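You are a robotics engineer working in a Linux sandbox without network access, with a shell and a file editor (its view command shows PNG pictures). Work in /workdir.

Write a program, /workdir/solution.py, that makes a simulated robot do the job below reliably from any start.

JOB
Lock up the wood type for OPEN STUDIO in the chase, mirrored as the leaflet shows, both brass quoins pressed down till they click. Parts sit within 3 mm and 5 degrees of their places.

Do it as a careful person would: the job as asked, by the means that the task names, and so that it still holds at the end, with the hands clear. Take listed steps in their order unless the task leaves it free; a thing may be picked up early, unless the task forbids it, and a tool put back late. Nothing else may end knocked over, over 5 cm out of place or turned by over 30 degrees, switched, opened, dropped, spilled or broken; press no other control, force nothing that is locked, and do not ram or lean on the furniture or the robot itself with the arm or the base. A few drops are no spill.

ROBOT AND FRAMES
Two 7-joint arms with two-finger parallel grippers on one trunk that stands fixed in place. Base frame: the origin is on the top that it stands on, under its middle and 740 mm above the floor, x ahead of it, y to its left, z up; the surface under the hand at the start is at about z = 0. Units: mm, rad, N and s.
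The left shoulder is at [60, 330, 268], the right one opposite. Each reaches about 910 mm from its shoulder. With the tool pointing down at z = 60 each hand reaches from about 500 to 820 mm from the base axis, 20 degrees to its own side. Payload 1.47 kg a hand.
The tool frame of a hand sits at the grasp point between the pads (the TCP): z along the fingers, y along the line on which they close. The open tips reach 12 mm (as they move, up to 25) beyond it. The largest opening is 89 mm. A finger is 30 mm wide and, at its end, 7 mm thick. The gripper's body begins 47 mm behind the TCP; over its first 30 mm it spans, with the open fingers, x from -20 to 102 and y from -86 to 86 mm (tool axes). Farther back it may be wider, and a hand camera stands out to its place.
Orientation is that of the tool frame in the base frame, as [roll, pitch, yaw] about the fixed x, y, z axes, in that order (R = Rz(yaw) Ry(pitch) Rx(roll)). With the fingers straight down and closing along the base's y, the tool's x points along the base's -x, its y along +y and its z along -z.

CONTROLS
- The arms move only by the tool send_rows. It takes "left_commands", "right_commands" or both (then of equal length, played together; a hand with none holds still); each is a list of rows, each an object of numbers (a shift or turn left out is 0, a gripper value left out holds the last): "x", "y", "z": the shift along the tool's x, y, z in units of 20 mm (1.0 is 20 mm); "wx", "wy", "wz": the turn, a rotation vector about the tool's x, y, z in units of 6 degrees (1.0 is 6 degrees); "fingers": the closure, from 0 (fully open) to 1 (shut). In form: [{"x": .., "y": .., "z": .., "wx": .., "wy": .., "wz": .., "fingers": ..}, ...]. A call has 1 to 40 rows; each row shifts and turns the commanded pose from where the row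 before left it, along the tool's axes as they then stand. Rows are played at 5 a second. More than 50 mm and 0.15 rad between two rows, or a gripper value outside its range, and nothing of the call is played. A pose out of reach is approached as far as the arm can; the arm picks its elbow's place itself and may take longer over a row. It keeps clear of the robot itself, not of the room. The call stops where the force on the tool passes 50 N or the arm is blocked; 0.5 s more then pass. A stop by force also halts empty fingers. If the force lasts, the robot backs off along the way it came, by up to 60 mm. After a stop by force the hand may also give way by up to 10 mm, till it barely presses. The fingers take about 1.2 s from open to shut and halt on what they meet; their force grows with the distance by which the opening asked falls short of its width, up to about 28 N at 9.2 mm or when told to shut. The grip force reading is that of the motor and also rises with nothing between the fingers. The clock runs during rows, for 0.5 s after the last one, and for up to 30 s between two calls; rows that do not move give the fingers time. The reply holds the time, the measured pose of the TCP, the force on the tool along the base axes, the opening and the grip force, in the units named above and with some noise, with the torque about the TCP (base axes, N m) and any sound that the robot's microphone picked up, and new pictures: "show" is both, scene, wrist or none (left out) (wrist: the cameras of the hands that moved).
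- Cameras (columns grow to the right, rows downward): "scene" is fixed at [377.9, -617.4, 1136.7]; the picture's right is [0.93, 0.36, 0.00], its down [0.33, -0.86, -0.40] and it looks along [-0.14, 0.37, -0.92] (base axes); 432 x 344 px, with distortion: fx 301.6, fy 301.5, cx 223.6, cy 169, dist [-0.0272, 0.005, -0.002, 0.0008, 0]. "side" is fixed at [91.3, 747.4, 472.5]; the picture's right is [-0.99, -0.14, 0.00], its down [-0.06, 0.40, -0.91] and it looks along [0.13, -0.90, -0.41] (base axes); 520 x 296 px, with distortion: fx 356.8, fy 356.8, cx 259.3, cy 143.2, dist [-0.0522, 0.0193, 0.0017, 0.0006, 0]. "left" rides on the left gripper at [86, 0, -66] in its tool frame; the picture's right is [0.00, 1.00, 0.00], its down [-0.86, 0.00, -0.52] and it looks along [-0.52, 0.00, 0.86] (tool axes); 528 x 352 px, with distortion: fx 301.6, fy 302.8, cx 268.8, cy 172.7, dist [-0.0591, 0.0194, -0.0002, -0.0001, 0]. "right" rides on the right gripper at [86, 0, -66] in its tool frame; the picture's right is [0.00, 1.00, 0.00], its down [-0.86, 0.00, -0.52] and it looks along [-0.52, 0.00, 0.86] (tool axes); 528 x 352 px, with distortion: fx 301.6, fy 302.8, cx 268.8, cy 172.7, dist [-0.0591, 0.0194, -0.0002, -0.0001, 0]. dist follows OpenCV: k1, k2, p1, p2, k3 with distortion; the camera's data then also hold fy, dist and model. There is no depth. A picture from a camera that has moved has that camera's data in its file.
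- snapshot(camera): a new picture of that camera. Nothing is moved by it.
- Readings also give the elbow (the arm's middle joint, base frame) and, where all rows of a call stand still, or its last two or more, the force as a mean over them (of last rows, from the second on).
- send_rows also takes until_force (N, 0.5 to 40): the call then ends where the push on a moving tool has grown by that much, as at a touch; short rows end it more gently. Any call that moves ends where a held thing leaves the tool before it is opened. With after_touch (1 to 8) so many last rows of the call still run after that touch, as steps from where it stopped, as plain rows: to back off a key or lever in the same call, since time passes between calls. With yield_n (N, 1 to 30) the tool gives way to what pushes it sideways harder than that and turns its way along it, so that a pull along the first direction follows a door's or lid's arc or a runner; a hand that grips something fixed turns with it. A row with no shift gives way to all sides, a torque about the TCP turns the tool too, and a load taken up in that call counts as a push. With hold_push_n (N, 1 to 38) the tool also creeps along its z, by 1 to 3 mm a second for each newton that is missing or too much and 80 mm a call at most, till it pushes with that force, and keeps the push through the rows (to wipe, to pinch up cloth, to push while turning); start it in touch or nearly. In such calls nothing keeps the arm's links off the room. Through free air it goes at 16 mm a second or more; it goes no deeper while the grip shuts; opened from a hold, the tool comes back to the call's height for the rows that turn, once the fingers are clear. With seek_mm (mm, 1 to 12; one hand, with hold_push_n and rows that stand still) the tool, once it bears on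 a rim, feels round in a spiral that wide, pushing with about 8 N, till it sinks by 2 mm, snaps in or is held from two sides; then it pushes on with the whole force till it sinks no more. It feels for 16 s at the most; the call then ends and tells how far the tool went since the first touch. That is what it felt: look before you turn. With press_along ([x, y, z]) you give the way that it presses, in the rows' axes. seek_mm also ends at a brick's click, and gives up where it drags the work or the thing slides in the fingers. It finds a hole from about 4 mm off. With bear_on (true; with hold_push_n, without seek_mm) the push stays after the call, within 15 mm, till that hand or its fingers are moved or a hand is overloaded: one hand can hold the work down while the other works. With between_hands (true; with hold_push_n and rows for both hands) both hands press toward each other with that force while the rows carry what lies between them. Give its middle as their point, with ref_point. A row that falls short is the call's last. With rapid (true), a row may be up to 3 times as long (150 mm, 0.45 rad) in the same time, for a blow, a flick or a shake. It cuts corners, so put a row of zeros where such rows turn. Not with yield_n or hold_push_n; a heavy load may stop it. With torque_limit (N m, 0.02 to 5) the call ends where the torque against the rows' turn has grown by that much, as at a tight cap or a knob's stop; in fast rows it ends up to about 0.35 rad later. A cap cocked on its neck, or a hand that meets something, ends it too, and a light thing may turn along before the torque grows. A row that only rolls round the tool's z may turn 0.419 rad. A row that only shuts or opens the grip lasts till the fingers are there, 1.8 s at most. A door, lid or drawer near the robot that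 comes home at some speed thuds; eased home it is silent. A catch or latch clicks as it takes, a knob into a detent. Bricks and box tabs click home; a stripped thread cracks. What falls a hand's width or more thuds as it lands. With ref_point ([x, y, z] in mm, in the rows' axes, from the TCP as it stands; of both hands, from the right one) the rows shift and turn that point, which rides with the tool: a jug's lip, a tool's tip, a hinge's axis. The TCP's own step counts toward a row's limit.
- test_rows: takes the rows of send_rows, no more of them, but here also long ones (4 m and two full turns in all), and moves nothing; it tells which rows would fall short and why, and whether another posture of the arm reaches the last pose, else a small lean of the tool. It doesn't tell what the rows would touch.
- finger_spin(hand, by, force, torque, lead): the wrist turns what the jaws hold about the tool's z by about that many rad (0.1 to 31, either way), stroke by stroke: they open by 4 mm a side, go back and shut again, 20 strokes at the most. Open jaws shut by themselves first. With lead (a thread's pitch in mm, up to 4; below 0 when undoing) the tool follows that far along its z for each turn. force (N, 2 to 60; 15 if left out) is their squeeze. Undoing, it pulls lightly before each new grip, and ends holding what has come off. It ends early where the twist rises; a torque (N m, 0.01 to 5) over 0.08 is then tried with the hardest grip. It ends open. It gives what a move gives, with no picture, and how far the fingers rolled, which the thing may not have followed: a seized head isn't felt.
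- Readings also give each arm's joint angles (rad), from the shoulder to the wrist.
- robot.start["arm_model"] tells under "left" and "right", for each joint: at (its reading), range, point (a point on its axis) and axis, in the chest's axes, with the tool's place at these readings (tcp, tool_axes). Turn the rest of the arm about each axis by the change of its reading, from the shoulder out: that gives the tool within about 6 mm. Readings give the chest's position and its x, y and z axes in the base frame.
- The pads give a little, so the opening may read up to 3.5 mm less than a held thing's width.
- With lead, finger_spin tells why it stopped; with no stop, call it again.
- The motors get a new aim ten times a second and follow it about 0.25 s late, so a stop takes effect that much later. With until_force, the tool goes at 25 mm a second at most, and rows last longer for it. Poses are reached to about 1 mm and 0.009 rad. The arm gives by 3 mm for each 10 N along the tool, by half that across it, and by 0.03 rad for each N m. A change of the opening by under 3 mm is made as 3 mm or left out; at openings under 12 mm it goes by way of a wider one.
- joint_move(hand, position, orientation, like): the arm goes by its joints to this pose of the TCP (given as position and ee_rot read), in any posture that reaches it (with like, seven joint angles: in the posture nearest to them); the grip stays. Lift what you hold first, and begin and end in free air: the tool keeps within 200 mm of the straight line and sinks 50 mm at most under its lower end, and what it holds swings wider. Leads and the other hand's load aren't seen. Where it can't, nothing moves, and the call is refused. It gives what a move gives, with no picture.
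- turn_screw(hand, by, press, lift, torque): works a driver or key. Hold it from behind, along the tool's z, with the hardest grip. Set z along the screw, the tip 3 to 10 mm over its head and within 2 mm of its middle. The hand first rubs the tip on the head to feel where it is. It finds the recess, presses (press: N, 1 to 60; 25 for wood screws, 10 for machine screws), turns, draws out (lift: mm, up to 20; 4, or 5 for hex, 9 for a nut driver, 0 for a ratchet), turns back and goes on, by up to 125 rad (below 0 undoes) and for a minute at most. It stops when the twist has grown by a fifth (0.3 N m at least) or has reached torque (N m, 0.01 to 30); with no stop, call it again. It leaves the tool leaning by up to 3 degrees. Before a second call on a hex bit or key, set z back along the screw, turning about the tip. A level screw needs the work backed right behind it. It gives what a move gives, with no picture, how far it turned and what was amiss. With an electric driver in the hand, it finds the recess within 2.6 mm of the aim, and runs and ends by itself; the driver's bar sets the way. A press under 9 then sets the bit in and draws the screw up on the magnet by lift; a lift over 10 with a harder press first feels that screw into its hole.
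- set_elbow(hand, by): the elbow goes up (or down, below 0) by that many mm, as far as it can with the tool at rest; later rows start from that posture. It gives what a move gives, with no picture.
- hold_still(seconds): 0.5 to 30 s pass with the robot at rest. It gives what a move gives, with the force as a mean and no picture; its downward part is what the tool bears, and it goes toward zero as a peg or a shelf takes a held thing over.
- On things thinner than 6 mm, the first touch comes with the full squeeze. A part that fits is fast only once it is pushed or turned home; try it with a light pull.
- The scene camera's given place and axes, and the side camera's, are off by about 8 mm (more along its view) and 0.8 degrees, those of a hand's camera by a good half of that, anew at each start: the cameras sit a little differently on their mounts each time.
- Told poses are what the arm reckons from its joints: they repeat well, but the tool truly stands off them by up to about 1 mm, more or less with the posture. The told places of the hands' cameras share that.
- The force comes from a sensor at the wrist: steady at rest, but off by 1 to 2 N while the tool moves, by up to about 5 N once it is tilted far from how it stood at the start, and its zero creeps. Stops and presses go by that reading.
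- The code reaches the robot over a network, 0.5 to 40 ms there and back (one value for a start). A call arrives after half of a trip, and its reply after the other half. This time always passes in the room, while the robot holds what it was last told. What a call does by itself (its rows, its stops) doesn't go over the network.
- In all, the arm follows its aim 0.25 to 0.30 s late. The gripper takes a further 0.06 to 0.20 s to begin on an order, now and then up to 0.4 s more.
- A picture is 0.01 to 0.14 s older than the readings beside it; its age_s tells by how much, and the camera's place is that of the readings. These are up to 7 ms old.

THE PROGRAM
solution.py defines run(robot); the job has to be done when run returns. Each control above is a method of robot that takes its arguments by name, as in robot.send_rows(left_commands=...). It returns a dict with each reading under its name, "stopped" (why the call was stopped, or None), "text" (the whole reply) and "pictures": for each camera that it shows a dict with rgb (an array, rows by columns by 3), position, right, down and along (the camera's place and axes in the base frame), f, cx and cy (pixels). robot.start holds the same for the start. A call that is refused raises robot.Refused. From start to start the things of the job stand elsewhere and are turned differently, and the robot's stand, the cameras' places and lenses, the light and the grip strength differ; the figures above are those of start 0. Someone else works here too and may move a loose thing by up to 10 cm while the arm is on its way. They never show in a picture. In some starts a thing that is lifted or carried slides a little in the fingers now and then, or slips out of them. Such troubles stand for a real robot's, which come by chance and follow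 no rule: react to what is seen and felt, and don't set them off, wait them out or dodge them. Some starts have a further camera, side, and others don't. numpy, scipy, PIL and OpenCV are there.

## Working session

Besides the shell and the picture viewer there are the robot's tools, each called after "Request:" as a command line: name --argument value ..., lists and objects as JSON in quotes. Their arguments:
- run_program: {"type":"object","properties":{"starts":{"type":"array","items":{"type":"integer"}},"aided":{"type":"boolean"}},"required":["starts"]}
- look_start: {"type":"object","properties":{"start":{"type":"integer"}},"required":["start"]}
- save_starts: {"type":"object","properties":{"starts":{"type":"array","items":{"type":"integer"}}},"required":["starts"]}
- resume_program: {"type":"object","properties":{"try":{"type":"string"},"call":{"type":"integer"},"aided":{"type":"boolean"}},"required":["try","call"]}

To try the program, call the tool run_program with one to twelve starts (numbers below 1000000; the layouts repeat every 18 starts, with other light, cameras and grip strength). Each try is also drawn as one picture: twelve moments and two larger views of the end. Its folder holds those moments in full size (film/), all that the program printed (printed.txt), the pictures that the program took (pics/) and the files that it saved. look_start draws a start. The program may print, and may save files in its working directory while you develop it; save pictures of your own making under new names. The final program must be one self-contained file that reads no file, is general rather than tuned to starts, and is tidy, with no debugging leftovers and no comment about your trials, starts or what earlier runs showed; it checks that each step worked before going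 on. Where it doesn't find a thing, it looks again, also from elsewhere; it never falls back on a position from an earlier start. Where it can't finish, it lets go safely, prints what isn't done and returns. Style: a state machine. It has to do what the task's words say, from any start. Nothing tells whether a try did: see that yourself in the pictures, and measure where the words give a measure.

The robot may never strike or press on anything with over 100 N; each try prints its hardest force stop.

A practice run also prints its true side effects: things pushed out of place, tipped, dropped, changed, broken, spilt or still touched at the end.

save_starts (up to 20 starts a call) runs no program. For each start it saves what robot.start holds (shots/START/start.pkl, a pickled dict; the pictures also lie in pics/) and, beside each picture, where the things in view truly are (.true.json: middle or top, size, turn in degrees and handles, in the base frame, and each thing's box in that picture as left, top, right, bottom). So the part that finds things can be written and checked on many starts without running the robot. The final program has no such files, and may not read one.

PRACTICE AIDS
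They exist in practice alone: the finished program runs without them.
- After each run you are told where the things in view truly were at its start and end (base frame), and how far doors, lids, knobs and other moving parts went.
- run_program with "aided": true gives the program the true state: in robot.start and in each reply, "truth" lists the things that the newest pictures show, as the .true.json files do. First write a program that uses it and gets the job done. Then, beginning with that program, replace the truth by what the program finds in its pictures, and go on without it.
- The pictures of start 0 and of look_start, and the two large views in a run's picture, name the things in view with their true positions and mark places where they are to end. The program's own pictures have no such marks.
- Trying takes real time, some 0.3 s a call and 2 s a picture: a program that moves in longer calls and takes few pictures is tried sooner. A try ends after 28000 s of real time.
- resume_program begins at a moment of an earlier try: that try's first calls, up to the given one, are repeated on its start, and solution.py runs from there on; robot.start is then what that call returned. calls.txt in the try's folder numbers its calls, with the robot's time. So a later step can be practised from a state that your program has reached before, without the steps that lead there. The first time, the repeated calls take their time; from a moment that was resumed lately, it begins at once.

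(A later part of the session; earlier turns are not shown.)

Request:
run_program --starts '[56,57,58,59,60,61,62,63,64,65,66,67]'

```text
start 56: the program ran to its end; ended at 1078 s after 558 calls; force stops 0; side effects: none; picture: runs/032_start56/film.png
truly, at the start (base frame, mm): star block middle [150.0, 499.0, 12.0], turned 13.0 degrees; letter o block middle [226.0, -131.0, 12.0], turned 81.0 degrees; letter p block middle [223.0, 274.0, 12.0], turned -39.0 degrees; letter e block middle [261.0, -413.0, 12.0], turned 78.0 degrees; letter n block middle [484.0, 206.0, 12.0], turned -127.0 degrees; star block middle [254.0, -287.0, 12.0], turned -120.0 degrees; letter s block middle [126.0, -130.0, 12.0], turned 85.0 degrees; letter t block middle [314.0, 519.0, 12.0], turned -80.0 degrees; letter u block middle [434.0, -214.0, 12.0], turned -178.0 degrees; letter d block middle [159.0, 148.0, 12.0], turned 66.0 degrees; letter i block middle [240.0, -200.0, 12.0], turned -96.0 degrees; letter o block middle [40.0, 213.0, 12.0], turned -166.0 degrees; thin reglet middle [346.0, 428.0, 6.0], turned 13.0 degrees; long spacing bar middle [462.0, -107.0, 9.0], turned 45.0 degrees; short spacing bar middle [475.0, 343.0, 9.0], turned 86.0 degrees; short quoin middle [352.0, -192.0, 8.0], turned 20.0 degrees
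truly, at the end (base frame, mm): star block middle [369.0, -6.0, 32.0], turned -90.0 degrees; letter o block middle [369.0, 20.0, 32.0], turned 90.0 degrees; letter p block middle [369.0, 49.0, 32.0], turned -90.0 degrees; letter e block middle [369.0, 75.0, 32.0], turned -90.0 degrees; letter n block middle [369.0, 103.0, 32.0], turned -90.0 degrees; star block middle [369.0, 130.0, 32.0], turned -90.0 degrees; letter s block middle [307.0, -2.0, 32.0], turned 90.0 degrees; letter t block middle [306.0, 25.0, 32.0], turned -90.0 degrees; letter u block middle [306.0, 53.0, 32.0], turned -90.0 degrees; letter d block middle [306.0, 83.0, 32.0], turned -90.0 degrees; letter i block middle [306.0, 104.0, 32.0], turned -90.0 degrees; letter o block middle [306.0, 126.0, 32.0], turned -90.0 degrees; thin reglet middle [337.0, 62.0, 29.0], turned 90.0 degrees; long spacing bar middle [272.0, 63.0, 29.0], turned 90.0 degrees; short spacing bar middle [337.0, 150.0, 29.0], turned 0.0 degrees; short quoin middle [338.0, 168.0, 31.0], turned 90.0 degrees
APPROACH: the right hand finds no way to [219. 278. 131.]
APPROACH: the left hand finds no way to [ 337. -198.  130.]
END calls 558 pics 83 clock 1078 wall 917 cpu 102 troubles 2

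start 57: the program ran to its end; ended at 1136 s after 555 calls; force stops 0; side effects: none; picture: runs/032_start57/film.png
truly, at the start (base frame, mm): star block middle [206.0, 47.0, 12.0], turned 128.0 degrees; letter o block middle [151.0, -446.0, 12.0], turned 104.0 degrees; letter p block middle [109.0, 75.0, 12.0], turned 125.0 degrees; letter e block middle [435.0, -449.0, 12.0], turned -76.0 degrees; letter n block middle [542.0, -51.0, 12.0], turned -29.0 degrees; star block middle [502.0, -382.0, 12.0], turned -64.0 degrees; letter s block middle [248.0, -602.0, 12.0], turned 138.0 degrees; letter t block middle [113.0, -17.0, 12.0], turned 71.0 degrees; letter u block middle [319.0, -379.0, 12.0], turned -167.0 degrees; letter d block middle [202.0, -181.0, 12.0], turned 30.0 degrees; letter i block middle [229.0, -340.0, 12.0], turned 4.0 degrees; letter o block middle [246.0, 266.0, 12.0], turned -37.0 degrees; thin reglet middle [315.0, 67.0, 6.0], turned 72.0 degrees; long spacing bar middle [571.0, -515.0, 9.0], turned -43.0 degrees; short spacing bar middle [558.0, 203.0, 9.0], turned -153.0 degrees; short quoin middle [390.0, -662.0, 8.0], turned 112.0 degrees
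truly, at the end (base frame, mm): star block middle [419.0, -256.0, 32.0], turned 90.0 degrees; letter o block middle [419.0, -230.0, 32.0], turned -90.0 degrees; letter p block middle [419.0, -201.0, 32.0], turned -90.0 degrees; letter e block middle [419.0, -175.0, 32.0], turned -90.0 degrees; letter n block middle [419.0, -147.0, 32.0], turned -90.0 degrees; star block middle [419.0, -120.0, 32.0], turned -90.0 degrees; letter s block middle [357.0, -252.0, 32.0], turned -90.0 degrees; letter t block middle [357.0, -225.0, 32.0], turned -90.0 degrees; letter u block middle [357.0, -197.0, 32.0], turned -90.0 degrees; letter d block middle [357.0, -167.0, 32.0], turned -90.0 degrees; letter i block middle [357.0, -146.0, 32.0], turned 90.0 degrees; letter o block middle [357.0, -124.0, 32.0], turned -90.0 degrees; thin reglet middle [388.0, -188.0, 29.0], turned -90.0 degrees; long spacing bar middle [323.0, -188.0, 29.0], turned 90.0 degrees; short spacing bar middle [387.0, -100.0, 29.0], turned 180.0 degrees; short quoin middle [388.0, -82.0, 31.0], turned 90.0 degrees
APPROACH: the left hand finds no way to [ 239. -339.  131.]
END calls 555 pics 81 clock 1136 wall 930 cpu 102 troubles 1

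start 58: the program ran to its end; ended at 984 s after 514 calls; force stops 0; side effects: none; picture: runs/032_start58/film.png
truly, at the start (base frame, mm): star block middle [260.0, 230.0, 12.0], turned -108.0 degrees; letter o block middle [517.0, -289.0, 12.0], turned -43.0 degrees; letter p block middle [295.0, 497.0, 12.0], turned 142.0 degrees; letter e block middle [527.0, -137.0, 12.0], turned -128.0 degrees; letter n block middle [102.0, 190.0, 12.0], turned -164.0 degrees; star block middle [389.0, -332.0, 12.0], turned 162.0 degrees; letter s block middle [228.0, -180.0, 12.0], turned 144.0 degrees; letter t block middle [373.0, 498.0, 12.0], turned -172.0 degrees; letter u block middle [299.0, -182.0, 12.0], turned -51.0 degrees; letter d block middle [412.0, 264.0, 12.0], turned 164.0 degrees; letter i block middle [521.0, -211.0, 12.0], turned 1.0 degrees; letter o block middle [408.0, 353.0, 12.0], turned -173.0 degrees; thin reglet middle [536.0, 192.0, 6.0], turned 103.0 degrees; long spacing bar middle [102.0, -148.0, 9.0], turned -31.0 degrees; short spacing bar middle [594.0, 347.0, 9.0], turned 53.0 degrees; short quoin middle [400.0, -202.0, 8.0], turned 38.0 degrees
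truly, at the end (base frame, mm): star block middle [419.0, -56.0, 32.0], turned -90.0 degrees; letter o block middle [419.0, -30.0, 32.0], turned -90.0 degrees; letter p block middle [419.0, -1.0, 32.0], turned -90.0 degrees; letter e block middle [419.0, 25.0, 32.0], turned -90.0 degrees; letter n block middle [419.0, 53.0, 32.0], turned -90.0 degrees; star block middle [419.0, 80.0, 32.0], turned -90.0 degrees; letter s block middle [356.0, -52.0, 32.0], turned 90.0 degrees; letter t block middle [356.0, -25.0, 32.0], turned -90.0 degrees; letter u block middle [356.0, 3.0, 32.0], turned -90.0 degrees; letter d block middle [356.0, 33.0, 32.0], turned -90.0 degrees; letter i block middle [356.0, 54.0, 32.0], turned 90.0 degrees; letter o block middle [356.0, 76.0, 32.0], turned 90.0 degrees; thin reglet middle [388.0, 12.0, 29.0], turned -90.0 degrees; long spacing bar middle [322.0, 12.0, 29.0], turned 90.0 degrees; short spacing bar middle [387.0, 100.0, 29.0], turned 0.0 degrees; short quoin middle [388.0, 118.0, 31.0], turned 90.0 degrees
SET_IN: the left hand stopped on its way: stopped in row 8 (left hand): the held thing left the tool; the commanded pose is now the measured one
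END calls 514 pics 79 clock 984 wall 850 cpu 92 troubles 1

start 59: the program ran to its end; ended at 905 s after 462 calls; force stops 0; side effects: none; picture: runs/032_start59/film.png
truly, at the start (base frame, mm): star block middle [128.0, 223.0, 12.0], turned 19.0 degrees; letter o block middle [327.0, -56.0, 12.0], turned 4.0 degrees; letter p block middle [431.0, 439.0, 12.0], turned 89.0 degrees; letter e block middle [319.0, -168.0, 12.0], turned 52.0 degrees; letter n block middle [429.0, 573.0, 12.0], turned 159.0 degrees; star block middle [417.0, -306.0, 12.0], turned 129.0 degrees; letter s block middle [534.0, -143.0, 12.0], turned 104.0 degrees; letter t block middle [200.0, 174.0, 12.0], turned -74.0 degrees; letter u block middle [173.0, 40.0, 12.0], turned -147.0 degrees; letter d block middle [352.0, 455.0, 12.0], turned -138.0 degrees; letter i block middle [292.0, -335.0, 12.0], turned 17.0 degrees; letter o block middle [177.0, 503.0, 12.0], turned 119.0 degrees; thin reglet middle [459.0, 339.0, 6.0], turned 144.0 degrees; long spacing bar middle [432.0, -96.0, 9.0], turned 117.0 degrees; short spacing bar middle [537.0, 161.0, 9.0], turned 63.0 degrees; short quoin middle [494.0, -211.0, 8.0], turned -136.0 degrees
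truly, at the end (base frame, mm): star block middle [419.0, 44.0, 32.0], turned 90.0 degrees; letter o block middle [419.0, 70.0, 32.0], turned 90.0 degrees; letter p block middle [419.0, 99.0, 32.0], turned -90.0 degrees; letter e block middle [419.0, 125.0, 32.0], turned -90.0 degrees; letter n block middle [419.0, 153.0, 32.0], turned 90.0 degrees; star block middle [419.0, 180.0, 32.0], turned -90.0 degrees; letter s block middle [357.0, 48.0, 32.0], turned 90.0 degrees; letter t block middle [356.0, 75.0, 32.0], turned -90.0 degrees; letter u block middle [356.0, 103.0, 32.0], turned -90.0 degrees; letter d block middle [356.0, 133.0, 32.0], turned -90.0 degrees; letter i block middle [356.0, 154.0, 32.0], turned 90.0 degrees; letter o block middle [356.0, 176.0, 32.0], turned 90.0 degrees; thin reglet middle [387.0, 112.0, 29.0], turned -90.0 degrees; long spacing bar middle [322.0, 113.0, 29.0], turned 90.0 degrees; short spacing bar middle [387.0, 200.0, 29.0], turned 0.0 degrees; short quoin middle [388.0, 218.0, 31.0], turned -90.0 degrees
END calls 462 pics 72 clock 906 wall 748 cpu 82 troubles 0

start 60: the program ran to its end; ended at 1124 s after 564 calls; force stops 0; side effects: none; picture: runs/032_start60/film.png
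truly, at the start (base frame, mm): star block middle [191.0, 372.0, 12.0], turned 82.0 degrees; letter o block middle [164.0, -214.0, 12.0], turned -107.0 degrees; letter p block middle [205.0, 436.0, 12.0], turned -83.0 degrees; letter e block middle [280.0, -238.0, 12.0], turned 126.0 degrees; letter n block middle [295.0, 370.0, 12.0], turned -82.0 degrees; star block middle [392.0, -178.0, 12.0], turned 95.0 degrees; letter s block middle [142.0, 138.0, 12.0], turned -45.0 degrees; letter t block middle [298.0, 631.0, 12.0], turned 20.0 degrees; letter u block middle [271.0, -23.0, 12.0], turned -57.0 degrees; letter d block middle [122.0, 207.0, 12.0], turned -86.0 degrees; letter i block middle [348.0, 7.0, 12.0], turned -97.0 degrees; letter o block middle [558.0, 511.0, 12.0], turned 67.0 degrees; thin reglet middle [395.0, 586.0, 6.0], turned -60.0 degrees; long spacing bar middle [105.0, -86.0, 9.0], turned 172.0 degrees; short spacing bar middle [432.0, 429.0, 9.0], turned 107.0 degrees; short quoin middle [331.0, -138.0, 8.0], turned 94.0 degrees
truly, at the end (base frame, mm): star block middle [369.0, 94.0, 32.0], turned 90.0 degrees; letter o block middle [306.0, 226.0, 32.0], turned -90.0 degrees; letter p block middle [369.0, 149.0, 32.0], turned -90.0 degrees; letter e block middle [369.0, 175.0, 32.0], turned -90.0 degrees; letter n block middle [369.0, 203.0, 32.0], turned -90.0 degrees; star block middle [369.0, 230.0, 32.0], turned 90.0 degrees; letter s block middle [307.0, 98.0, 32.0], turned -90.0 degrees; letter t block middle [307.0, 125.0, 32.0], turned -90.0 degrees; letter u block middle [307.0, 153.0, 32.0], turned -90.0 degrees; letter d block middle [307.0, 183.0, 32.0], turned -90.0 degrees; letter i block middle [307.0, 204.0, 32.0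], turned -90.0 degrees; letter o block middle [369.0, 120.0, 32.0], turned 90.0 degrees; thin reglet middle [338.0, 162.0, 29.0], turned 90.0 degrees; long spacing bar middle [273.0, 162.0, 29.0], turned -90.0 degrees; short spacing bar middle [337.0, 250.0, 29.0], turned 0.0 degrees; short quoin middle [338.0, 268.0, 31.0], turned 90.0 degrees
END calls 564 pics 92 clock 1124 wall 930 cpu 105 troubles 0

start 61: the program ran to its end; ended at 1015 s after 511 calls; force stops 0; side effects: none; picture: runs/032_start61/film.png
truly, at the start (base frame, mm): star block middle [431.0, 158.0, 12.0], turned -35.0 degrees; letter o block middle [381.0, -527.0, 12.0], turned -148.0 degrees; letter p block middle [319.0, 155.0, 12.0], turned 6.0 degrees; letter e block middle [297.0, -404.0, 12.0], turned 176.0 degrees; letter n block middle [378.0, 15.0, 12.0], turned -50.0 degrees; star block middle [198.0, -262.0, 12.0], turned 79.0 degrees; letter s block middle [218.0, -389.0, 12.0], turned 94.0 degrees; letter t block middle [234.0, 23.0, 12.0], turned 164.0 degrees; letter u block middle [407.0, -382.0, 12.0], turned -172.0 degrees; letter d block middle [450.0, 12.0, 12.0], turned 177.0 degrees; letter i block middle [259.0, -456.0, 12.0], turned 97.0 degrees; letter o block middle [264.0, 242.0, 12.0], turned 15.0 degrees; thin reglet middle [425.0, 275.0, 6.0], turned -21.0 degrees; long spacing bar middle [525.0, -430.0, 9.0], turned 127.0 degrees; short spacing bar middle [552.0, -200.0, 9.0], turned 99.0 degrees; short quoin middle [73.0, -532.0, 8.0], turned 14.0 degrees
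truly, at the end (base frame, mm): star block middle [419.0, -120.0, 32.0], turned -90.0 degrees; letter o block middle [419.0, -230.0, 32.0], turned -90.0 degrees; letter p block middle [419.0, -201.0, 32.0], turned -90.0 degrees; letter e block middle [419.0, -175.0, 32.0], turned -90.0 degrees; letter n block middle [419.0, -147.0, 32.0], turned -90.0 degrees; star block middle [419.0, -256.0, 32.0], turned 90.0 degrees; letter s block middle [357.0, -252.0, 32.0], turned 90.0 degrees; letter t block middle [357.0, -225.0, 32.0], turned -90.0 degrees; letter u block middle [357.0, -197.0, 32.0], turned -90.0 degrees; letter d block middle [357.0, -167.0, 32.0], turned -90.0 degrees; letter i block middle [357.0, -146.0, 32.0], turned -90.0 degrees; letter o block middle [357.0, -124.0, 32.0], turned -90.0 degrees; thin reglet middle [388.0, -188.0, 29.0], turned 90.0 degrees; long spacing bar middle [323.0, -188.0, 29.0], turned 90.0 degrees; short spacing bar middle [387.0, -100.0, 29.0], turned 180.0 degrees; short quoin middle [388.0, -82.0, 31.0], turned 90.0 degrees
SET_ASIDE: the right hand stopped on its way: stopped in row 6 (right hand): the held thing left the tool; the commanded pose is now the measured one
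END calls 511 pics 76 clock 1015 wall 827 cpu 93 troubles 1

start 62: the program ran to its end; ended at 1039 s after 512 calls; force stops 0; side effects: none; picture: runs/032_start62/film.png
truly, at the start (base frame, mm): star block middle [153.0, 50.0, 12.0], turned 137.0 degrees; letter o block middle [375.0, -348.0, 12.0], turned -107.0 degrees; letter p block middle [517.0, -2.0, 12.0], turned -143.0 degrees; letter e block middle [322.0, -546.0, 12.0], turned 43.0 degrees; letter n block middle [316.0, 156.0, 12.0], turned -133.0 degrees; star block middle [148.0, -431.0, 12.0], turned -76.0 degrees; letter s block middle [541.0, -298.0, 12.0], turned -68.0 degrees; letter t block middle [470.0, 249.0, 12.0], turned 122.0 degrees; letter u block middle [90.0, -507.0, 12.0], turned -149.0 degrees; letter d block middle [365.0, 245.0, 12.0], turned 18.0 degrees; letter i block middle [193.0, -306.0, 12.0], turned 139.0 degrees; letter o block middle [437.0, 325.0, 12.0], turned 18.0 degrees; thin reglet middle [409.0, 81.0, 6.0], turned 95.0 degrees; long spacing bar middle [512.0, -423.0, 9.0], turned -66.0 degrees; short spacing bar middle [154.0, -72.0, 9.0], turned 169.0 degrees; short quoin middle [341.0, -450.0, 8.0], turned 94.0 degrees
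truly, at the end (base frame, mm): star block middle [419.0, -256.0, 32.0], turned 90.0 degrees; letter o block middle [419.0, -230.0, 32.0], turned -90.0 degrees; letter p block middle [419.0, -201.0, 32.0], turned -90.0 degrees; letter e block middle [419.0, -175.0, 32.0], turned -90.0 degrees; letter n block middle [419.0, -147.0, 32.0], turned -90.0 degrees; star block middle [419.0, -120.0, 32.0], turned 90.0 degrees; letter s block middle [357.0, -252.0, 32.0], turned -90.0 degrees; letter t block middle [357.0, -225.0, 32.0], turned -90.0 degrees; letter u block middle [357.0, -197.0, 32.0], turned -90.0 degrees; letter d block middle [357.0, -167.0, 32.0], turned -90.0 degrees; letter i block middle [357.0, -146.0, 32.0], turned 90.0 degrees; letter o block middle [357.0, -124.0, 32.0], turned -90.0 degrees; thin reglet middle [388.0, -188.0, 29.0], turned -90.0 degrees; long spacing bar middle [323.0, -188.0, 29.0], turned -90.0 degrees; short spacing bar middle [387.0, -100.0, 29.0], turned -180.0 degrees; short quoin middle [388.0, -82.0, 31.0], turned 90.0 degrees
END calls 512 pics 77 clock 1039 wall 846 cpu 87 troubles 0

start 63: the program ran to its end; ended at 1167 s after 620 calls; force stops 0; side effects: none; picture: runs/032_start63/film.png
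truly, at the start (base frame, mm): star block middle [277.0, 295.0, 12.0], turned -150.0 degrees; letter o block middle [179.0, -446.0, 12.0], turned 108.0 degrees; letter p block middle [163.0, 47.0, 12.0], turned 51.0 degrees; letter e block middle [379.0, -421.0, 12.0], turned 76.0 degrees; letter n block middle [140.0, 229.0, 12.0], turned 26.0 degrees; star block middle [162.0, -83.0, 12.0], turned 179.0 degrees; letter s block middle [378.0, -188.0, 12.0], turned 121.0 degrees; letter t block middle [293.0, 218.0, 12.0], turned 30.0 degrees; letter u block middle [230.0, -283.0, 12.0], turned -136.0 degrees; letter d block middle [538.0, 81.0, 12.0], turned 83.0 degrees; letter i block middle [277.0, -390.0, 12.0], turned 141.0 degrees; letter o block middle [161.0, 114.0, 12.0], turned -64.0 degrees; thin reglet middle [494.0, 179.0, 6.0], turned 174.0 degrees; long spacing bar middle [450.0, -284.0, 9.0], turned 37.0 degrees; short spacing bar middle [502.0, 324.0, 9.0], turned -169.0 degrees; short quoin middle [286.0, -488.0, 8.0], turned 4.0 degrees
truly, at the end (base frame, mm): star block middle [419.0, 80.0, 32.0], turned -90.0 degrees; letter o block middle [357.0, 76.0, 32.0], turned -90.0 degrees; letter p block middle [419.0, -1.0, 32.0], turned -90.0 degrees; letter e block middle [419.0, 25.0, 32.0], turned -90.0 degrees; letter n block middle [419.0, 53.0, 32.0], turned 90.0 degrees; star block middle [419.0, -56.0, 32.0], turned -90.0 degrees; letter s block middle [357.0, -52.0, 32.0], turned 90.0 degrees; letter t block middle [357.0, -25.0, 32.0], turned -90.0 degrees; letter u block middle [357.0, 3.0, 32.0], turned -90.0 degrees; letter d block middle [357.0, 33.0, 32.0], turned -90.0 degrees; letter i block middle [357.0, 54.0, 32.0],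 turned -90.0 degrees; letter o block middle [419.0, -30.0, 32.0], turned -90.0 degrees; thin reglet middle [388.0, 12.0, 29.0], turned -90.0 degrees; long spacing bar middle [323.0, 13.0, 29.0], turned 90.0 degrees; short spacing bar middle [388.0, 100.0, 29.0], turned -180.0 degrees; short quoin middle [388.0, 118.0, 31.0], turned 90.0 degrees
PICK: the jaws did not close on the P
APPROACH: the left hand finds no way to [ 232. -280.  131.]
PRESS: the long quoin does not go down
INSERT: the long quoin cannot go in as it is held
APPROACH: the right hand finds no way to [ 270. -490.  130.]
END calls 620 pics 96 clock 1167 wall 959 cpu 108 troubles 5

start 64: the program ran to its end; ended at 1061 s after 559 calls; force stops 0; side effects: none; picture: runs/032_start64/film.png
truly, at the start (base frame, mm): star block middle [158.0, 250.0, 12.0], turned -67.0 degrees; letter o block middle [194.0, -66.0, 12.0], turned -49.0 degrees; letter p block middle [238.0, 470.0, 12.0], turned -177.0 degrees; letter e block middle [454.0, -248.0, 12.0], turned -57.0 degrees; letter n block middle [300.0, 387.0, 12.0], turned 149.0 degrees; star block middle [433.0, -398.0, 12.0], turned 102.0 degrees; letter s block middle [559.0, -102.0, 12.0], turned -117.0 degrees; letter t block middle [313.0, 212.0, 12.0], turned 43.0 degrees; letter u block middle [115.0, -197.0, 12.0], turned -50.0 degrees; letter d block middle [151.0, 6.0, 12.0], turned 178.0 degrees; letter i block middle [552.0, 32.0, 12.0], turned 5.0 degrees; letter o block middle [157.0, 184.0, 12.0], turned 39.0 degrees; thin reglet middle [469.0, 283.0, 6.0], turned 122.0 degrees; long spacing bar middle [312.0, -158.0, 9.0], turned 180.0 degrees; short spacing bar middle [440.0, 464.0, 9.0], turned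 -156.0 degrees; short quoin middle [300.0, -319.0, 8.0], turned -98.0 degrees
truly, at the end (base frame, mm): star block middle [419.0, -56.0, 32.0], turned -90.0 degrees; letter o block middle [419.0, -30.0, 32.0], turned -90.0 degrees; letter p block middle [419.0, -1.0, 32.0], turned -90.0 degrees; letter e block middle [419.0, 25.0, 32.0], turned -90.0 degrees; letter n block middle [419.0, 53.0, 32.0], turned 90.0 degrees; star block middle [419.0, 80.0, 32.0], turned 90.0 degrees; letter s block middle [357.0, -52.0, 32.0], turned -90.0 degrees; letter t block middle [357.0, -25.0, 32.0], turned -90.0 degrees; letter u block middle [357.0, 3.0, 32.0], turned -90.0 degrees; letter d block middle [356.0, 33.0, 32.0], turned -90.0 degrees; letter i block middle [356.0, 54.0, 32.0], turned -90.0 degrees; letter o block middle [356.0, 76.0, 32.0], turned 90.0 degrees; thin reglet middle [388.0, 12.0, 29.0], turned -90.0 degrees; long spacing bar middle [322.0, 12.0, 29.0], turned -90.0 degrees; short spacing bar middle [387.0, 100.0, 29.0], turned 180.0 degrees; short quoin middle [388.0, 118.0, 31.0], turned -90.0 degrees
SET_IN: the left hand stopped on its way: stopped in row 11 (left hand): the held thing left the tool; the commanded pose is now the measured one
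PICK: the right hand could not rise: stopped in row 6 (right hand): the held thing left the tool; the commanded pose is now the measured one
APPROACH: the right hand finds no way to [158. 184. 133.]
END calls 559 pics 86 clock 1061 wall 892 cpu 106 troubles 3

start 65: the program ran to its end; ended at 982 s after 504 calls; force stops 0; side effects: none; picture: runs/032_start65/film.png
truly, at the start (base frame, mm): star block middle [507.0, 182.0, 12.0], turned -86.0 degrees; letter o block middle [407.0, -616.0, 12.0], turned -163.0 degrees; letter p block middle [204.0, 44.0, 12.0], turned -178.0 degrees; letter e block middle [451.0, -364.0, 12.0], turned -154.0 degrees; letter n block middle [519.0, 22.0, 12.0], turned 131.0 degrees; star block middle [374.0, -442.0, 12.0], turned 144.0 degrees; letter s block middle [177.0, -99.0, 12.0], turned 43.0 degrees; letter t block middle [308.0, 25.0, 12.0], turned 50.0 degrees; letter u block middle [317.0, -517.0, 12.0], turned 23.0 degrees; letter d block middle [386.0, 47.0, 12.0], turned 134.0 degrees; letter i block middle [195.0, -628.0, 12.0], turned 130.0 degrees; letter o block middle [269.0, 99.0, 12.0], turned -33.0 degrees; thin reglet middle [208.0, 216.0, 6.0], turned 146.0 degrees; long spacing bar middle [113.0, -506.0, 9.0], turned 38.0 degrees; short spacing bar middle [368.0, 150.0, 9.0], turned -72.0 degrees; short quoin middle [401.0, -512.0, 8.0], turned -63.0 degrees
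truly, at the end (base frame, mm): star block middle [419.0, -120.0, 32.0], turned -90.0 degrees; letter o block middle [419.0, -230.0, 32.0], turned -90.0 degrees; letter p block middle [419.0, -201.0, 32.0], turned -90.0 degrees; letter e block middle [419.0, -175.0, 32.0], turned -90.0 degrees; letter n block middle [419.0, -147.0, 32.0], turned 90.0 degrees; star block middle [419.0, -256.0, 32.0], turned 90.0 degrees; letter s block middle [357.0, -252.0, 32.0], turned 90.0 degrees; letter t block middle [357.0, -225.0, 32.0], turned -90.0 degrees; letter u block middle [357.0, -197.0, 32.0], turned -90.0 degrees; letter d block middle [357.0, -167.0, 32.0], turned -90.0 degrees; letter i block middle [357.0, -146.0, 32.0], turned -90.0 degrees; letter o block middle [357.0, -124.0, 32.0], turned -90.0 degrees; thin reglet middle [388.0, -188.0, 29.0], turned -90.0 degrees; long spacing bar middle [323.0, -188.0, 29.0], turned 90.0 degrees; short spacing bar middle [388.0, -100.0, 29.0], turned -180.0 degrees; short quoin middle [388.0, -82.0, 31.0], turned -90.0 degrees
END calls 504 pics 74 clock 982 wall 799 cpu 85 troubles 0

start 66: the program ran to its end; ended at 1040 s after 536 calls; force stops 0; side effects: none; picture: runs/032_start66/film.png
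truly, at the start (base frame, mm): star block middle [546.0, 454.0, 12.0], turned -102.0 degrees; letter o block middle [523.0, -133.0, 12.0], turned -145.0 degrees; letter p block middle [186.0, 229.0, 12.0], turned -153.0 degrees; letter e block middle [281.0, -46.0, 12.0], turned -127.0 degrees; letter n block middle [153.0, 402.0, 12.0], turned -35.0 degrees; star block middle [208.0, 139.0, 12.0], turned 168.0 degrees; letter s block middle [222.0, -194.0, 12.0], turned 84.0 degrees; letter t block middle [398.0, 404.0, 12.0], turned -15.0 degrees; letter u block middle [356.0, -356.0, 12.0], turned 83.0 degrees; letter d block middle [263.0, 345.0, 12.0], turned 82.0 degrees; letter i block middle [398.0, -176.0, 12.0], turned 54.0 degrees; letter o block middle [312.0, 539.0, 12.0], turned -10.0 degrees; thin reglet middle [515.0, 207.0, 6.0], turned -80.0 degrees; long spacing bar middle [500.0, -23.0, 9.0], turned -172.0 degrees; short spacing bar middle [483.0, 368.0, 9.0], turned 90.0 degrees; short quoin middle [194.0, -25.0, 8.0], turned 128.0 degrees
truly, at the end (base frame, mm): star block middle [419.0, 180.0, 32.0], turned -90.0 degrees; letter o block middle [419.0, 70.0, 32.0], turned -90.0 degrees; letter p block middle [419.0, 99.0, 32.0], turned -90.0 degrees; letter e block middle [419.0, 125.0, 32.0], turned -90.0 degrees; letter n block middle [419.0, 153.0, 32.0], turned -90.0 degrees; star block middle [419.0, 44.0, 32.0], turned -90.0 degrees; letter s block middle [357.0, 48.0, 32.0], turned 90.0 degrees; letter t block middle [356.0, 75.0, 32.0], turned -90.0 degrees; letter u block middle [356.0, 103.0, 32.0], turned -90.0 degrees; letter d block middle [356.0, 133.0, 32.0], turned -90.0 degrees; letter i block middle [356.0, 154.0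, 32.0], turned 90.0 degrees; letter o block middle [356.0, 176.0, 32.0], turned -90.0 degrees; thin reglet middle [387.0, 112.0, 29.0], turned 90.0 degrees; long spacing bar middle [322.0, 112.0, 29.0], turned -90.0 degrees; short spacing bar middle [387.0, 200.0, 29.0], turned -180.0 degrees; short quoin middle [388.0, 218.0, 31.0], turned -90.0 degrees
PICK: the jaws did not close on the O
PICK: the fingers met something above the long quoin
END calls 536 pics 79 clock 1040 wall 838 cpu 91 troubles 2

start 67: the program ran to its end; ended at 1230 s after 709 calls; force stops 0; side effects: none; picture: runs/032_start67/film.png
truly, at the start (base frame, mm): star block middle [501.0, 123.0, 12.0], turned -180.0 degrees; letter o block middle [240.0, -309.0, 12.0], turned 117.0 degrees; letter p block middle [325.0, 371.0, 12.0], turned 158.0 degrees; letter e block middle [106.0, 95.0, 12.0], turned -89.0 degrees; letter n block middle [447.0, 376.0, 12.0], turned 120.0 degrees; star block middle [97.0, 3.0, 12.0], turned -157.0 degrees; letter s block middle [502.0, -166.0, 12.0], turned 144.0 degrees; letter t block middle [447.0, 313.0, 12.0], turned 69.0 degrees; letter u block middle [486.0, -18.0, 12.0], turned 50.0 degrees; letter d block middle [143.0, 505.0, 12.0], turned 172.0 degrees; letter i block middle [412.0, -220.0, 12.0], turned 128.0 degrees; letter o block middle [286.0, 508.0, 12.0], turned -68.0 degrees; thin reglet middle [462.0, 590.0, 6.0], turned -109.0 degrees; long spacing bar middle [377.0, -89.0, 9.0], turned -116.0 degrees; short spacing bar middle [486.0, 453.0, 9.0], turned -171.0 degrees; short quoin middle [133.0, -191.0, 8.0], turned -17.0 degrees
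truly, at the end (base frame, mm): star block middle [369.0, 44.0, 32.0], turned -90.0 degrees; letter o block middle [306.0, 176.0, 32.0], turned 90.0 degrees; letter p block middle [369.0, 99.0, 32.0], turned -90.0 degrees; letter e block middle [369.0, 125.0, 32.0], turned -90.0 degrees; letter n block middle [369.0, 153.0, 32.0], turned 90.0 degrees; star block middle [369.0, 180.0, 32.0], turned 90.0 degrees; letter s block middle [307.0, 48.0, 32.0], turned -90.0 degrees; letter t block middle [307.0, 75.0, 32.0], turned -90.0 degrees; letter u block middle [307.0, 103.0, 32.0], turned -90.0 degrees; letter d block middle [307.0, 133.0, 32.0], turned -90.0 degrees; letter i block middle [306.0, 154.0, 32.0], turned 90.0 degrees; letter o block middle [369.0, 70.0, 32.0], turned -90.0 degrees; thin reglet middle [338.0, 112.0, 29.0], turned 90.0 degrees; long spacing bar middle [273.0, 112.0, 29.0], turned -90.0 degrees; short spacing bar middle [337.0, 200.0, 29.0], turned -180.0 degrees; short quoin middle [470.0, -70.0, 11.0], turned -40.0 degrees
PICK: the jaws did not close on the short quoin
INSERT: the right hand finds no way to [338. 218.  97.]
INSERT: the right hand finds no way to [338. 218.  97.]
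INSERT: the right hand finds no way to [338. 218.  97.]
INSERT: the right hand finds no way to [338. 218.  97.]
INSERT: the right hand finds no way to [338. 218.  97.]
INSERT: the right hand finds no way to [338. 218.  97.]
INSERT: the right hand finds no way to [338. 218.  97.]
INSERT: the right hand finds no way to [338. 218.  97.]
INSERT: the right hand finds no way to [338. 218.  97.]
INSERT: the right hand finds no way to [338. 218.  97.]
INSERT: the right hand finds no way to [338. 218.  97.]
not done: the short quoin is not in the chase
END calls 709 pics 96 clock 1230 wall 977 cpu 98 troubles 12
```

```bash
cd /workdir; grep -c snap runs/032_*/out.txt | tr '\n' ' '; echo; awk '/APPROACH short quoin/{p=1} p' runs/032_start67/out.txt | cut -c1-330 | head -48
```

```text
runs/032_start56/out.txt:2 runs/032_start57/out.txt:2 runs/032_start58/out.txt:2 runs/032_start59/out.txt:2 runs/032_start60/out.txt:2 runs/032_start61/out.txt:2 runs/032_start62/out.txt:2 runs/032_start63/out.txt:2 runs/032_start64/out.txt:2 runs/032_start65/out.txt:2 runs/032_start66/out.txt:2 runs/032_start67/out.txt:1 
#467 t=921 APPROACH short quoin [left]
    #470 joint_move left t=928.2 at [211.3, 701.5, 199.3] F [0.7, -0.1, -0.4] w 88.9   [-67. -11.  -1. 134.   0.  58. -33.]
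  short quoin at [ 133.4 -191.     7.7] up [-1.  0.  0.] score 0.89 right w22.0 o38.0 lean 22 rest True q [  4. -67.  59. 161.  37.  92. -50.] -> PICK
#472 t=932 PICK short quoin [right]
PICK: the jaws did not close on the short quoin
#476 t=940 RECOVER short quoin [right]
#479 t=944 APPROACH short quoin [right]
    #482 set_elbow right t=945.7 at [136.7, -182.0, 85.6] F [-0.1, 1.1, -0.1] w 38.0   [ 45. -31.  23. 168.   9.  64. -15.]
  short quoin at [ 133.4 -191.     7.7] up [-1.  0.  0.] score 0.89 right w22.0 o38.0 lean 22 rest True q [ 46. -39.  20. 164.   8.  75. -17.] -> CHOOSE
#484 t=947 APPROACH short quoin [right]
  short quoin at [ 194.6 -199.6    7.7] up [-1.  0. -0.] score 0.83 right w40.0 o56.0 lean 30 rest True q [ 68. -58.  18. 178. -15.  67. -69.] -> PICK
#486 t=951 PICK short quoin [right]
#490 t=959 SET_ASIDE short quoin [right]
  in hand short quoin moved [-0.  -0.4 -0.8] turned [-0.2  0.3  0. ] score 0.87 w 40.0
    #494 send_rows right t=967.3 at [454.3, -86.5, 26.6] F [0.0, -0.8, -0.9] w 40.0 stopped in row 14 (right hand): TOUCH  
#496 t=970 APPROACH short quoin [right]
    #497 set_elbow right t=972.0 at [454.5, -86.6, 82.6] F [0.4, -1.1, -1.7] w 54.3   [ 175.  -36. -163.  107.   41.   78. -142.]
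  short quoin at [440.6 -69.1  11. ] up [-0. -0.  1.] score 0.93 right w15.4 o31.4 lean 0 rest False q [ 154.  -10. -118.  127.  -12.   49.    3.] -> PICK
#499 t=976 PICK short quoin [right]
#503 t=983 INSERT short quoin [right]
    #504 test: right hand would fall short: row 6, 7, 8 (row 6: joint 1 at its end (1 is at the shoulder); short by 23.0 mm and 0.052 rad; another posture of the arm reaches the last pose)
INSERT: the right hand finds no way to [338. 218.  97.]
#504 t=983 RECOVER short quoin [right]
#509 t=987 SET_ASIDE short quoin [right]
  in hand short quoin moved [0.  0.1 0.3] turned [-0.1 -0.2  0.2] score 0.90 w 16.1
#515 t=996 APPROACH short quoin [right]
    #516 set_elbow right t=996.6 at [470.4, -70.6, 82.0] F [-0.5, 0.2, -0.7] w 29.1   [ 164.  -23. -131.  123.  -25.   44.   -0.]
  short quoin at [470.2 -70.   11. ] up [-0. -0.  1.] score 0.93 right w15.4 o31.4 lean 0 rest False q [ 153.  -19. -117.  120.  -21.   52.   -2.] -> PICK
#518 t=998 PICK short quoin [right]
#522 t=1005 INSERT short quoin [right]
    #523 set_elbow right t=1006.3 at [470.8, -70.1, 97.1] F [-0.4, 0.3, -1.5] w 16.1   [ 163.  -21. -129.  122.  -23.   47.   -1.]
    #524 test: right hand would fall short: row 6, 7, 8 (row 6: joint 1 at its end (1 is at the shoulder); short by 25.0 mm and 0.07 rad; another posture of the arm reaches the last pose)
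INSERT: the right hand finds no way to [338. 218.  97.]
#524 t=1006 RECOVER short quoin [right]
#529 t=1010 SET_ASIDE short quoin [right]
  in hand short quoin moved [-0.   0.2  0.6] turned [-0.  -0.   0.1] score 0.90 w 16.1
#535 t=1018 APPROACH short quoin [right]
    #536 set_elbow right t=1019.5 at [469.3, -70.4, 82.4] F [-0.5, 0.5, -0.7] w 29.1   [ 163.  -23. -129.  123.  -26.   45.    1.]
  short quoin at [470.  -70.1  11. ] up [-0. -0.  1.] score 0.93 right w15.4 o31.4 lean 0 rest False q [ 152.  -20. -116.  120.  -22.   53.   -1.] -> PICK
#538 t=1021 PICK short quoin [right]
#542 t=1028 INSERT short quoin [right]
    #543 test: right hand would fall short: row 6, 7, 8 (row 6: joint 1 at its end (1 is at the shoulder); short by 24.0 mm and 0.07 rad; another posture of the arm reaches the last pose)
INSERT: the right hand finds no way to [338. 218.  97.]
#543 t=1028 RECOVER short quoin [right]
#548 t=1032 SET_ASIDE short quoin [right]
  in hand short quoin moved [-0.   0.2  0.2] turned [-0.1  0.2  0.1] score 0.90 w 16.1
    #552 send_rows right t=1037.3 at [469.8, -69.9, 39.1] F [-0.5, 0.3, -0.5] w 16.1 stopped in row 13 (right hand): TOUCH  
#554 t=1040 APPROACH short quoin [right]
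```

```bash
cd /workdir && awk '/APPROACH long quoin/{p=1} p' runs/032_start63/out.txt | cut -c1-260 | head -70
```

```text
#452 t=862 APPROACH long quoin [right]
  long quoin at [377.3 234.8   7.7] up [-1.  0. -0.] score 0.86 right w56.0 o72.0 lean 30 rest True q [ 39.  50.  50.  80. -68.  80. -63.] -> PICK
#454 t=869 PICK long quoin [right]
#458 t=878 SET_ASIDE long quoin [right]
    #459 set_elbow right t=879.7 at [364.1, 238.6, 87.0] F [0.8, 0.5, -0.5] w 56.1   [ 58.  44.  17.  83. -48.  63. -68.]
  in hand long quoin moved [-0.   0.2 -0.2] turned [-0.2 -1.4 -0.1] score 0.88 w 56.1
#465 t=891 APPROACH long quoin [right]
  long quoin at [ 531.2 -219.    11. ] up [-0. -0.  1.] score 0.94 right w15.400000000000004 o31.400000000000006 lean 0 rest False q [ -3.  10.  17. 121.  -4.  50. -24.] -> PICK
#467 t=895 PICK long quoin [right]
#471 t=902 INSERT long quoin [right]
  in hand long quoin moved [ 0.  -0.1  1.8] turned [-0.  -3.8  0. ] score 0.84 w 16.0
    #475 send_rows right t=910.0 at [304.8, 11.9, 70.8] F [1.2, 0.4, 0.8] w 16.0 stopped in row 18 (right hand): TOUCH  
    #476 send_rows right t=911.5 at [304.8, 11.9, 70.8] F [1.1, 0.2, 1.2] w 16.0 stopped in row 5 (right hand): TOUCH  
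#478 t=914 PRESS long quoin [right]
    #481 send_rows right t=921.2 at [308.7, 14.5, 77.9] F [1.7, -0.4, 2.7] w 0.0 stopped in row 22 (right hand): TOUCH  
  forme long bar(-0.8,0.0,0.1|0.78) short bar(0.0,0.0,0.2|0.77) long quoin(0.0,0.0,0.0|0.80) off [-0.3 -0.7  0. ]
#482 t=922 PRESS long quoin [right]
    #485 send_rows right t=928.9 at [306.2, 13.6, 78.1] F [1.3, -0.2, 2.3] w 0.0 stopped in row 21 (right hand): TOUCH  
PRESS: the long quoin does not go down
#486 t=930 RECOVER long quoin [right]
#488 t=932 INSPECT long quoin [right]
  forme star(0.0,0.0,0.1|0.86) O(0.0,0.0,0.5|0.86) P(0.0,-0.0,0.5|0.87) E(0.0,0.0,0.4|0.87) N(0.0,0.0,0.3|0.84) star(0.0,0.0,1.1|0.76) reglet(0.0,0.0,0.3|0.74) S(0.0,0.0,0.6|0.84) T(0.0,0.0,0.3|0.83) U(0.0,0.0,0.4|0.86) D(0.0,0.0,0.5|0.86) I(0.0,0.0,0.0|0.84) 
#492 t=935 APPROACH long quoin [right]
  long quoin at [306.   14.8  42.9] up [ 0. -0.  1.] score 0.58 right w15.400000000000004 o31.400000000000006 lean 0 rest False q [ 17.  -6.  37. 133.   5.  53. -39.] -> PICK
#494 t=937 PICK long quoin [right]
#498 t=944 INSERT long quoin [right]
  in hand long quoin moved [-0.2 -0.2  4.4] turned [-0.  14.8  0. ] score 0.68 w 16.0
INSERT: the long quoin cannot go in as it is held
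#500 t=945 RECOVER long quoin [right]
#506 t=950 SET_ASIDE long quoin [right]
  in hand long quoin moved [-0.   0.2  0. ] turned [-0.  -0.  -0.4] score 0.88 w 16.0
    #510 send_rows right t=956.8 at [257.6, 238.8, 43.8] F [1.5, 0.9, 1.1] w 16.0 stopped in row 12 (right hand): TOUCH  
    #511 send_rows right t=958.5 at [257.6, 238.9, 43.8] F [1.5, 0.4, 1.4] w 16.0 stopped in row 6 (right hand): TOUCH  
#513 t=961 APPROACH long quoin [right]
  long quoin at [259.9 228.3  11. ] up [ 0. -0.  1.] score 0.94 right w15.400000000000004 o31.400000000000006 lean 0 rest False q [ 36.  37.  44.  92. -28.  63. -22.] -> PICK
#515 t=963 PICK long quoin [right]
#519 t=970 INSERT long quoin [right]
  in hand long quoin moved [ 0. -0.  1.] turned [ 0.  -4.2  0.2] score 0.85 w 16.0
#525 t=980 PRESS long quoin [right]
    #528 send_rows right t=988.9 at [305.1, 13.6, 66.6] F [1.2, -0.5, 2.1] w 0.0 stopped in row 31 (right hand): TOUCH  
    #529 send_rows right t=990.1 at [303.6, 13.7, 96.0] F [1.2, 0.5, 0.9] w 0.0  {'heard': 'snap'} 
  forme long bar(-0.8,0.0,0.1|0.78) short bar(0.0,0.0,0.2|0.77) long quoin(0.0,0.0,0.0|0.80) off [-0.2 -0.7  0. ]
#529 t=990 INSPECT short quoin [right]
  forme star(0.0,0.0,0.1|0.87) O(0.0,0.0,0.4|0.86) P(-0.0,-0.0,0.3|0.87) E(0.0,0.0,0.2|0.88) N(0.0,0.0,0.2|0.83) star(-0.1,-0.0,1.1|0.75) reglet(0.0,0.0,0.3|0.74) S(0.0,0.0,0.8|0.84) T(0.0,0.0,0.1|0.83) U(0.0,0.0,0.3|0.86) D(0.0,0.0,0.3|0.86) I(0.0,0.0,0.1|0.8
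#531 t=992 APPROACH short quoin [right]
    #532 test: right hand would fall short: row 38 (row 38: the arm would meet the robot's body; short by 10.0 mm and 0.0 rad; another posture of the arm reaches the last pose)
APPROACH: the right hand finds no way to [ 270. -490.  130.]
#532 t=992 RECOVER short quoin [right]
#534 t=994 APPROACH short quoin [right]
  short quoin at [ 285.9 -486.5    7.7] up [-1. -0. -0.] score 0.88 right w40.0 o56.0 lean 12 rest True q [-44. -22.  14. 155.  -2.  57. -35.] -> PICK
#538 t=999 PICK short quoin [right]
#542 t=1007 SET_ASIDE short quoin [right]
  in hand short quoin moved [ 0.   0.4 -0.1] turned [ 0.  1. -0.] score 0.90 w 39.9
    #546 send_rows right t=1012.9 at [383.4, -397.2, 29.9] F [1.4, 0.1, 0.6] w 39.9 stopped in row 10 (right hand): TOUCH  
#548 t=1016 APPROACH short quoin [right]
  short quoin at [ 376.1 -400.6   11. ] up [ 0. -0. -1.] score 0.89 right w40.0 o56.0 lean 120 rest True q [-44. -33.  20. 168.  59.  42.  80.] -> CHOOSE
#550 t=1022 APPROACH short quoin [right]
  short quoin at [ 377.9 -400.1    7.7] up [-1.  0. -0.] score 0.86 right w40.0 o56.0 lean 120 rest True q [-26.   4.  25. 129. -17.  74. -22.] -> CHOOSE
#552 t=1028 APPROACH short quoin [right]
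  short quoin at [ 376.3 -400.7   11. ] up [ 0. -0. -1.] score 0.89 right w40.0 o56.0 lean 120 rest True q [-44. -34.  20. 168.  59.  42.  79.] -> CHOOSE
#554 t=1035 APPROACH short quoin [right]
  short quoin at [ 378.  -400.     7.7] up [-1. -0. -0.] score 0.87 right w40.0 o56.0 lean 120 rest True q [-26.   4.  25. 130. -17.  74. -22.] -> CHOOSE
#556 t=1041 APPROACH short quoin [right]
  short quoin at [ 378.4 -399.9    7.7] up [-1. -0. -0.] score 0.91 right w40.0 o56.0 lean 12 rest True q [-33. -13.  25. 145.  -3.  56. -37.] -> PICK
#558 t=1043 PICK short quoin [right]
#562 t=1052 SET_ASIDE short quoin [right]
  in hand short quoin moved [ 0.   0.3 -0.2] turned [ 0.1  0.3 -0.1] score 0.90 w 39.9
    #566 send_rows right t=1057.1 at [413.7, -367.9, 29.9] F [1.4, 0.2, 1.6] w 39.9 stopped in row 12 (right hand): TOUCH  
#568 t=1060 APPROACH short quoin [right]
  short quoin at [ 407.1 -371.    11. ] up [ 0.  0. -1.] score 0.91 right w40.0 o56.0 lean 120 rest True q [-36. -29.  22. 165.  62.  35.  85.] -> CHOOSE
```

```bash
cd /workdir && awk '/^#568/{p=1} p' runs/032_start63/out.txt | cut -c1-200 | head -24; grep -n "LEAFLET\b" -A4 src/b_models.py | head -14; grep -n "QUOIN" src/b_models.py; echo; grep -h "test:" runs/03[12]_*/out.txt runs/029_*/out.txt | sed 's/.*(row [0-9]*: //; s/short by[^;)]*//' | sort | uniq -c | sort -rn; for d in runs/03[12]_*; do echo -n "$(basename $d):$(grep -c -- '-> CHOOSE' $d/out.txt) "; done; echo; grep -h -- '-> CHOOSE' runs/03[12]_*/out.txt | awk '{print $1,$2}' | sort | uniq -c | sort -rn | head -5; python3 show.py 32:63 n550 n552 n556 n558
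```

```text
#568 t=1060 APPROACH short quoin [right]
  short quoin at [ 407.1 -371.    11. ] up [ 0.  0. -1.] score 0.91 right w40.0 o56.0 lean 120 rest True q [-36. -29.  22. 165.  62.  35.  85.] -> CHOOSE
#570 t=1066 APPROACH short quoin [right]
  short quoin at [ 409.1 -370.3    7.7] up [-1.  0. -0.] score 0.87 right w40.0 o56.0 lean 120 rest True q [-21.  10.  25. 123. -17.  77. -18.] -> CHOOSE
#572 t=1072 APPROACH short quoin [right]
  short quoin at [ 409.4 -370.     7.7] up [-1. -0. -0.] score 0.91 right w40.0 o56.0 lean 12 rest True q [-25.  -6.  22. 139.  -5.  57. -30.] -> PICK
#574 t=1074 PICK short quoin [right]
#578 t=1083 SET_ASIDE short quoin [right]
  in hand short quoin moved [ 0.   0.2 -0.1] turned [-0.1  0.6  0.1] score 0.89 w 39.9
    #582 send_rows right t=1088.2 at [415.3, -309.8, 29.6] F [1.2, 0.5, 1.6] w 39.9 stopped in row 12 (right hand): TOUCH  
#584 t=1091 APPROACH short quoin [right]
  short quoin at [ 410.1 -310.9    7.7] up [-1.  0. -0.] score 0.90 left w40.0 o56.0 lean 30 rest True q [-55.  63. -39.  48.  65.  81.  81.] -> PICK
#588 t=1104 PICK short quoin [left]
#592 t=1112 SET_ASIDE short quoin [left]
  in hand short quoin moved [-0.   0.5 -0.3] turned [0.  0.2 0.2] score 0.89 w 39.9
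    #596 send_rows left t=1120.9 at [340.6, -209.9, 26.7] F [0.0, 0.0, 2.3] w 39.9 stopped in row 14 (left hand): TOUCH  
#598 t=1124 APPROACH short quoin [left]
    #599 set_elbow left t=1125.6 at [340.6, -210.2, 82.2] F [0.2, 0.6, 1.0] w 54.0   [  31.   53.   19.   79.   44.   75. -127.]
  short quoin at [ 320.5 -221.    11. ] up [-0.  0.  1.] score 0.92 left w15.4 o31.4 lean 0 rest False q [-79.  33.  19.  88. -12.  61.   2.] -> PICK
#601 t=1130 PICK short quoin [left]
#605 t=1136 INSERT short quoin [left]
  in hand short quoin moved [0.  0.2 0.2] turned [ 0.2 -0.1 -0. ] score 0.85 w 16.0
#611 t=1148 PRESS short quoin [left]
    #614 send_rows left t=1156.6 at [387.5, 117.5, 66.5] F [-0.5, 0.1, 0.3] w 0.0 stopped in row 31 (left hand): TOUCH {'heard': 'snap'} 
202:LEAFLET = [Box.between((0, -SHEET_WIDTH / 2, -6), (SHEET_LENGTH, SHEET_WIDTH / 2, 0), SHEET_PLANE),
203-           Box.between((0, -SHEET_WIDTH / 2, 0), (193, SHEET_WIDTH / 2, 4)),
204-           Box.between((0, -130, -160), (SHEET_LENGTH, 130, 0), SHEET_PLANE)]
205-SHEET_EDGES = Edges.prism(rectangle(0, -SHEET_WIDTH / 2, SHEET_LENGTH, SHEET_WIDTH / 2), -0.5, 0, LIGHT, 10)
206-SHEET_EDGES = SHEET_EDGES.placed(SHEET_PLANE)
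165:LONG_QUOIN = Kind('long quoin', 'brass', (15.4, 56, 22), taper=(1.8, 2.2, 7))
166:SHORT_QUOIN = Kind('short quoin', 'brass', (15.4, 40, 22), taper=(1.8, 2.2, 7))
167:KINDS = [*BLOCKS.values(), REGLET, LONG_BAR, SHORT_BAR, LONG_QUOIN, SHORT_QUOIN]

     11 joint 1 at its end (1 is at the shoulder); ; another posture of the arm reaches the last pose)
      7 the arm would meet the other arm; ; another posture of the arm reaches the last pose)
      4 the arm would meet the robot's body; ; another posture of the arm reaches the last pose)
      2 the arm would meet the other arm; ; no clear posture reaches the last pose from here; it does with the tool turned by [-0.262, -0.017, 0.0] rad about the base axes)
      1 the arm would meet the other arm; ; no clear posture reaches the last pose from here; it does with the tool turned by [0.262, -0.052, 0.0] rad about the base axes)
      1 the arm would meet the other arm; ; no clear posture reaches the last pose from here; it does with the tool turned by [0.175, -0.209, 0.0] rad about the base axes)
      1 the arm would meet the other arm; ; no clear posture reaches the last pose from here; it does with the tool turned by [-0.105, -0.192, -0.122] rad about the base axes)
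      1 the arm would meet the other arm; ; no clear posture reaches the last pose from here; it does with the tool turned by [-0.035, 0.262, 0.0] rad about the base axes)
      1 the arm would meet the other arm; ; no clear posture reaches the last pose from here; it does with the tool turned by [-0.017, 0.262, 0.0] rad about the base axes)
031_start12:4 031_start24:2 031_start38:3 031_start40:4 032_start56:2 032_start57:0 032_start58:1 032_start59:0 032_start60:0 032_start61:0 032_start62:0 032_start63:7 032_start64:0 032_start65:0 032_start66:2 032_start67:1 
      7 short quoin
      6 long quoin
      3 long bar
      3 P at
      2 U at
```

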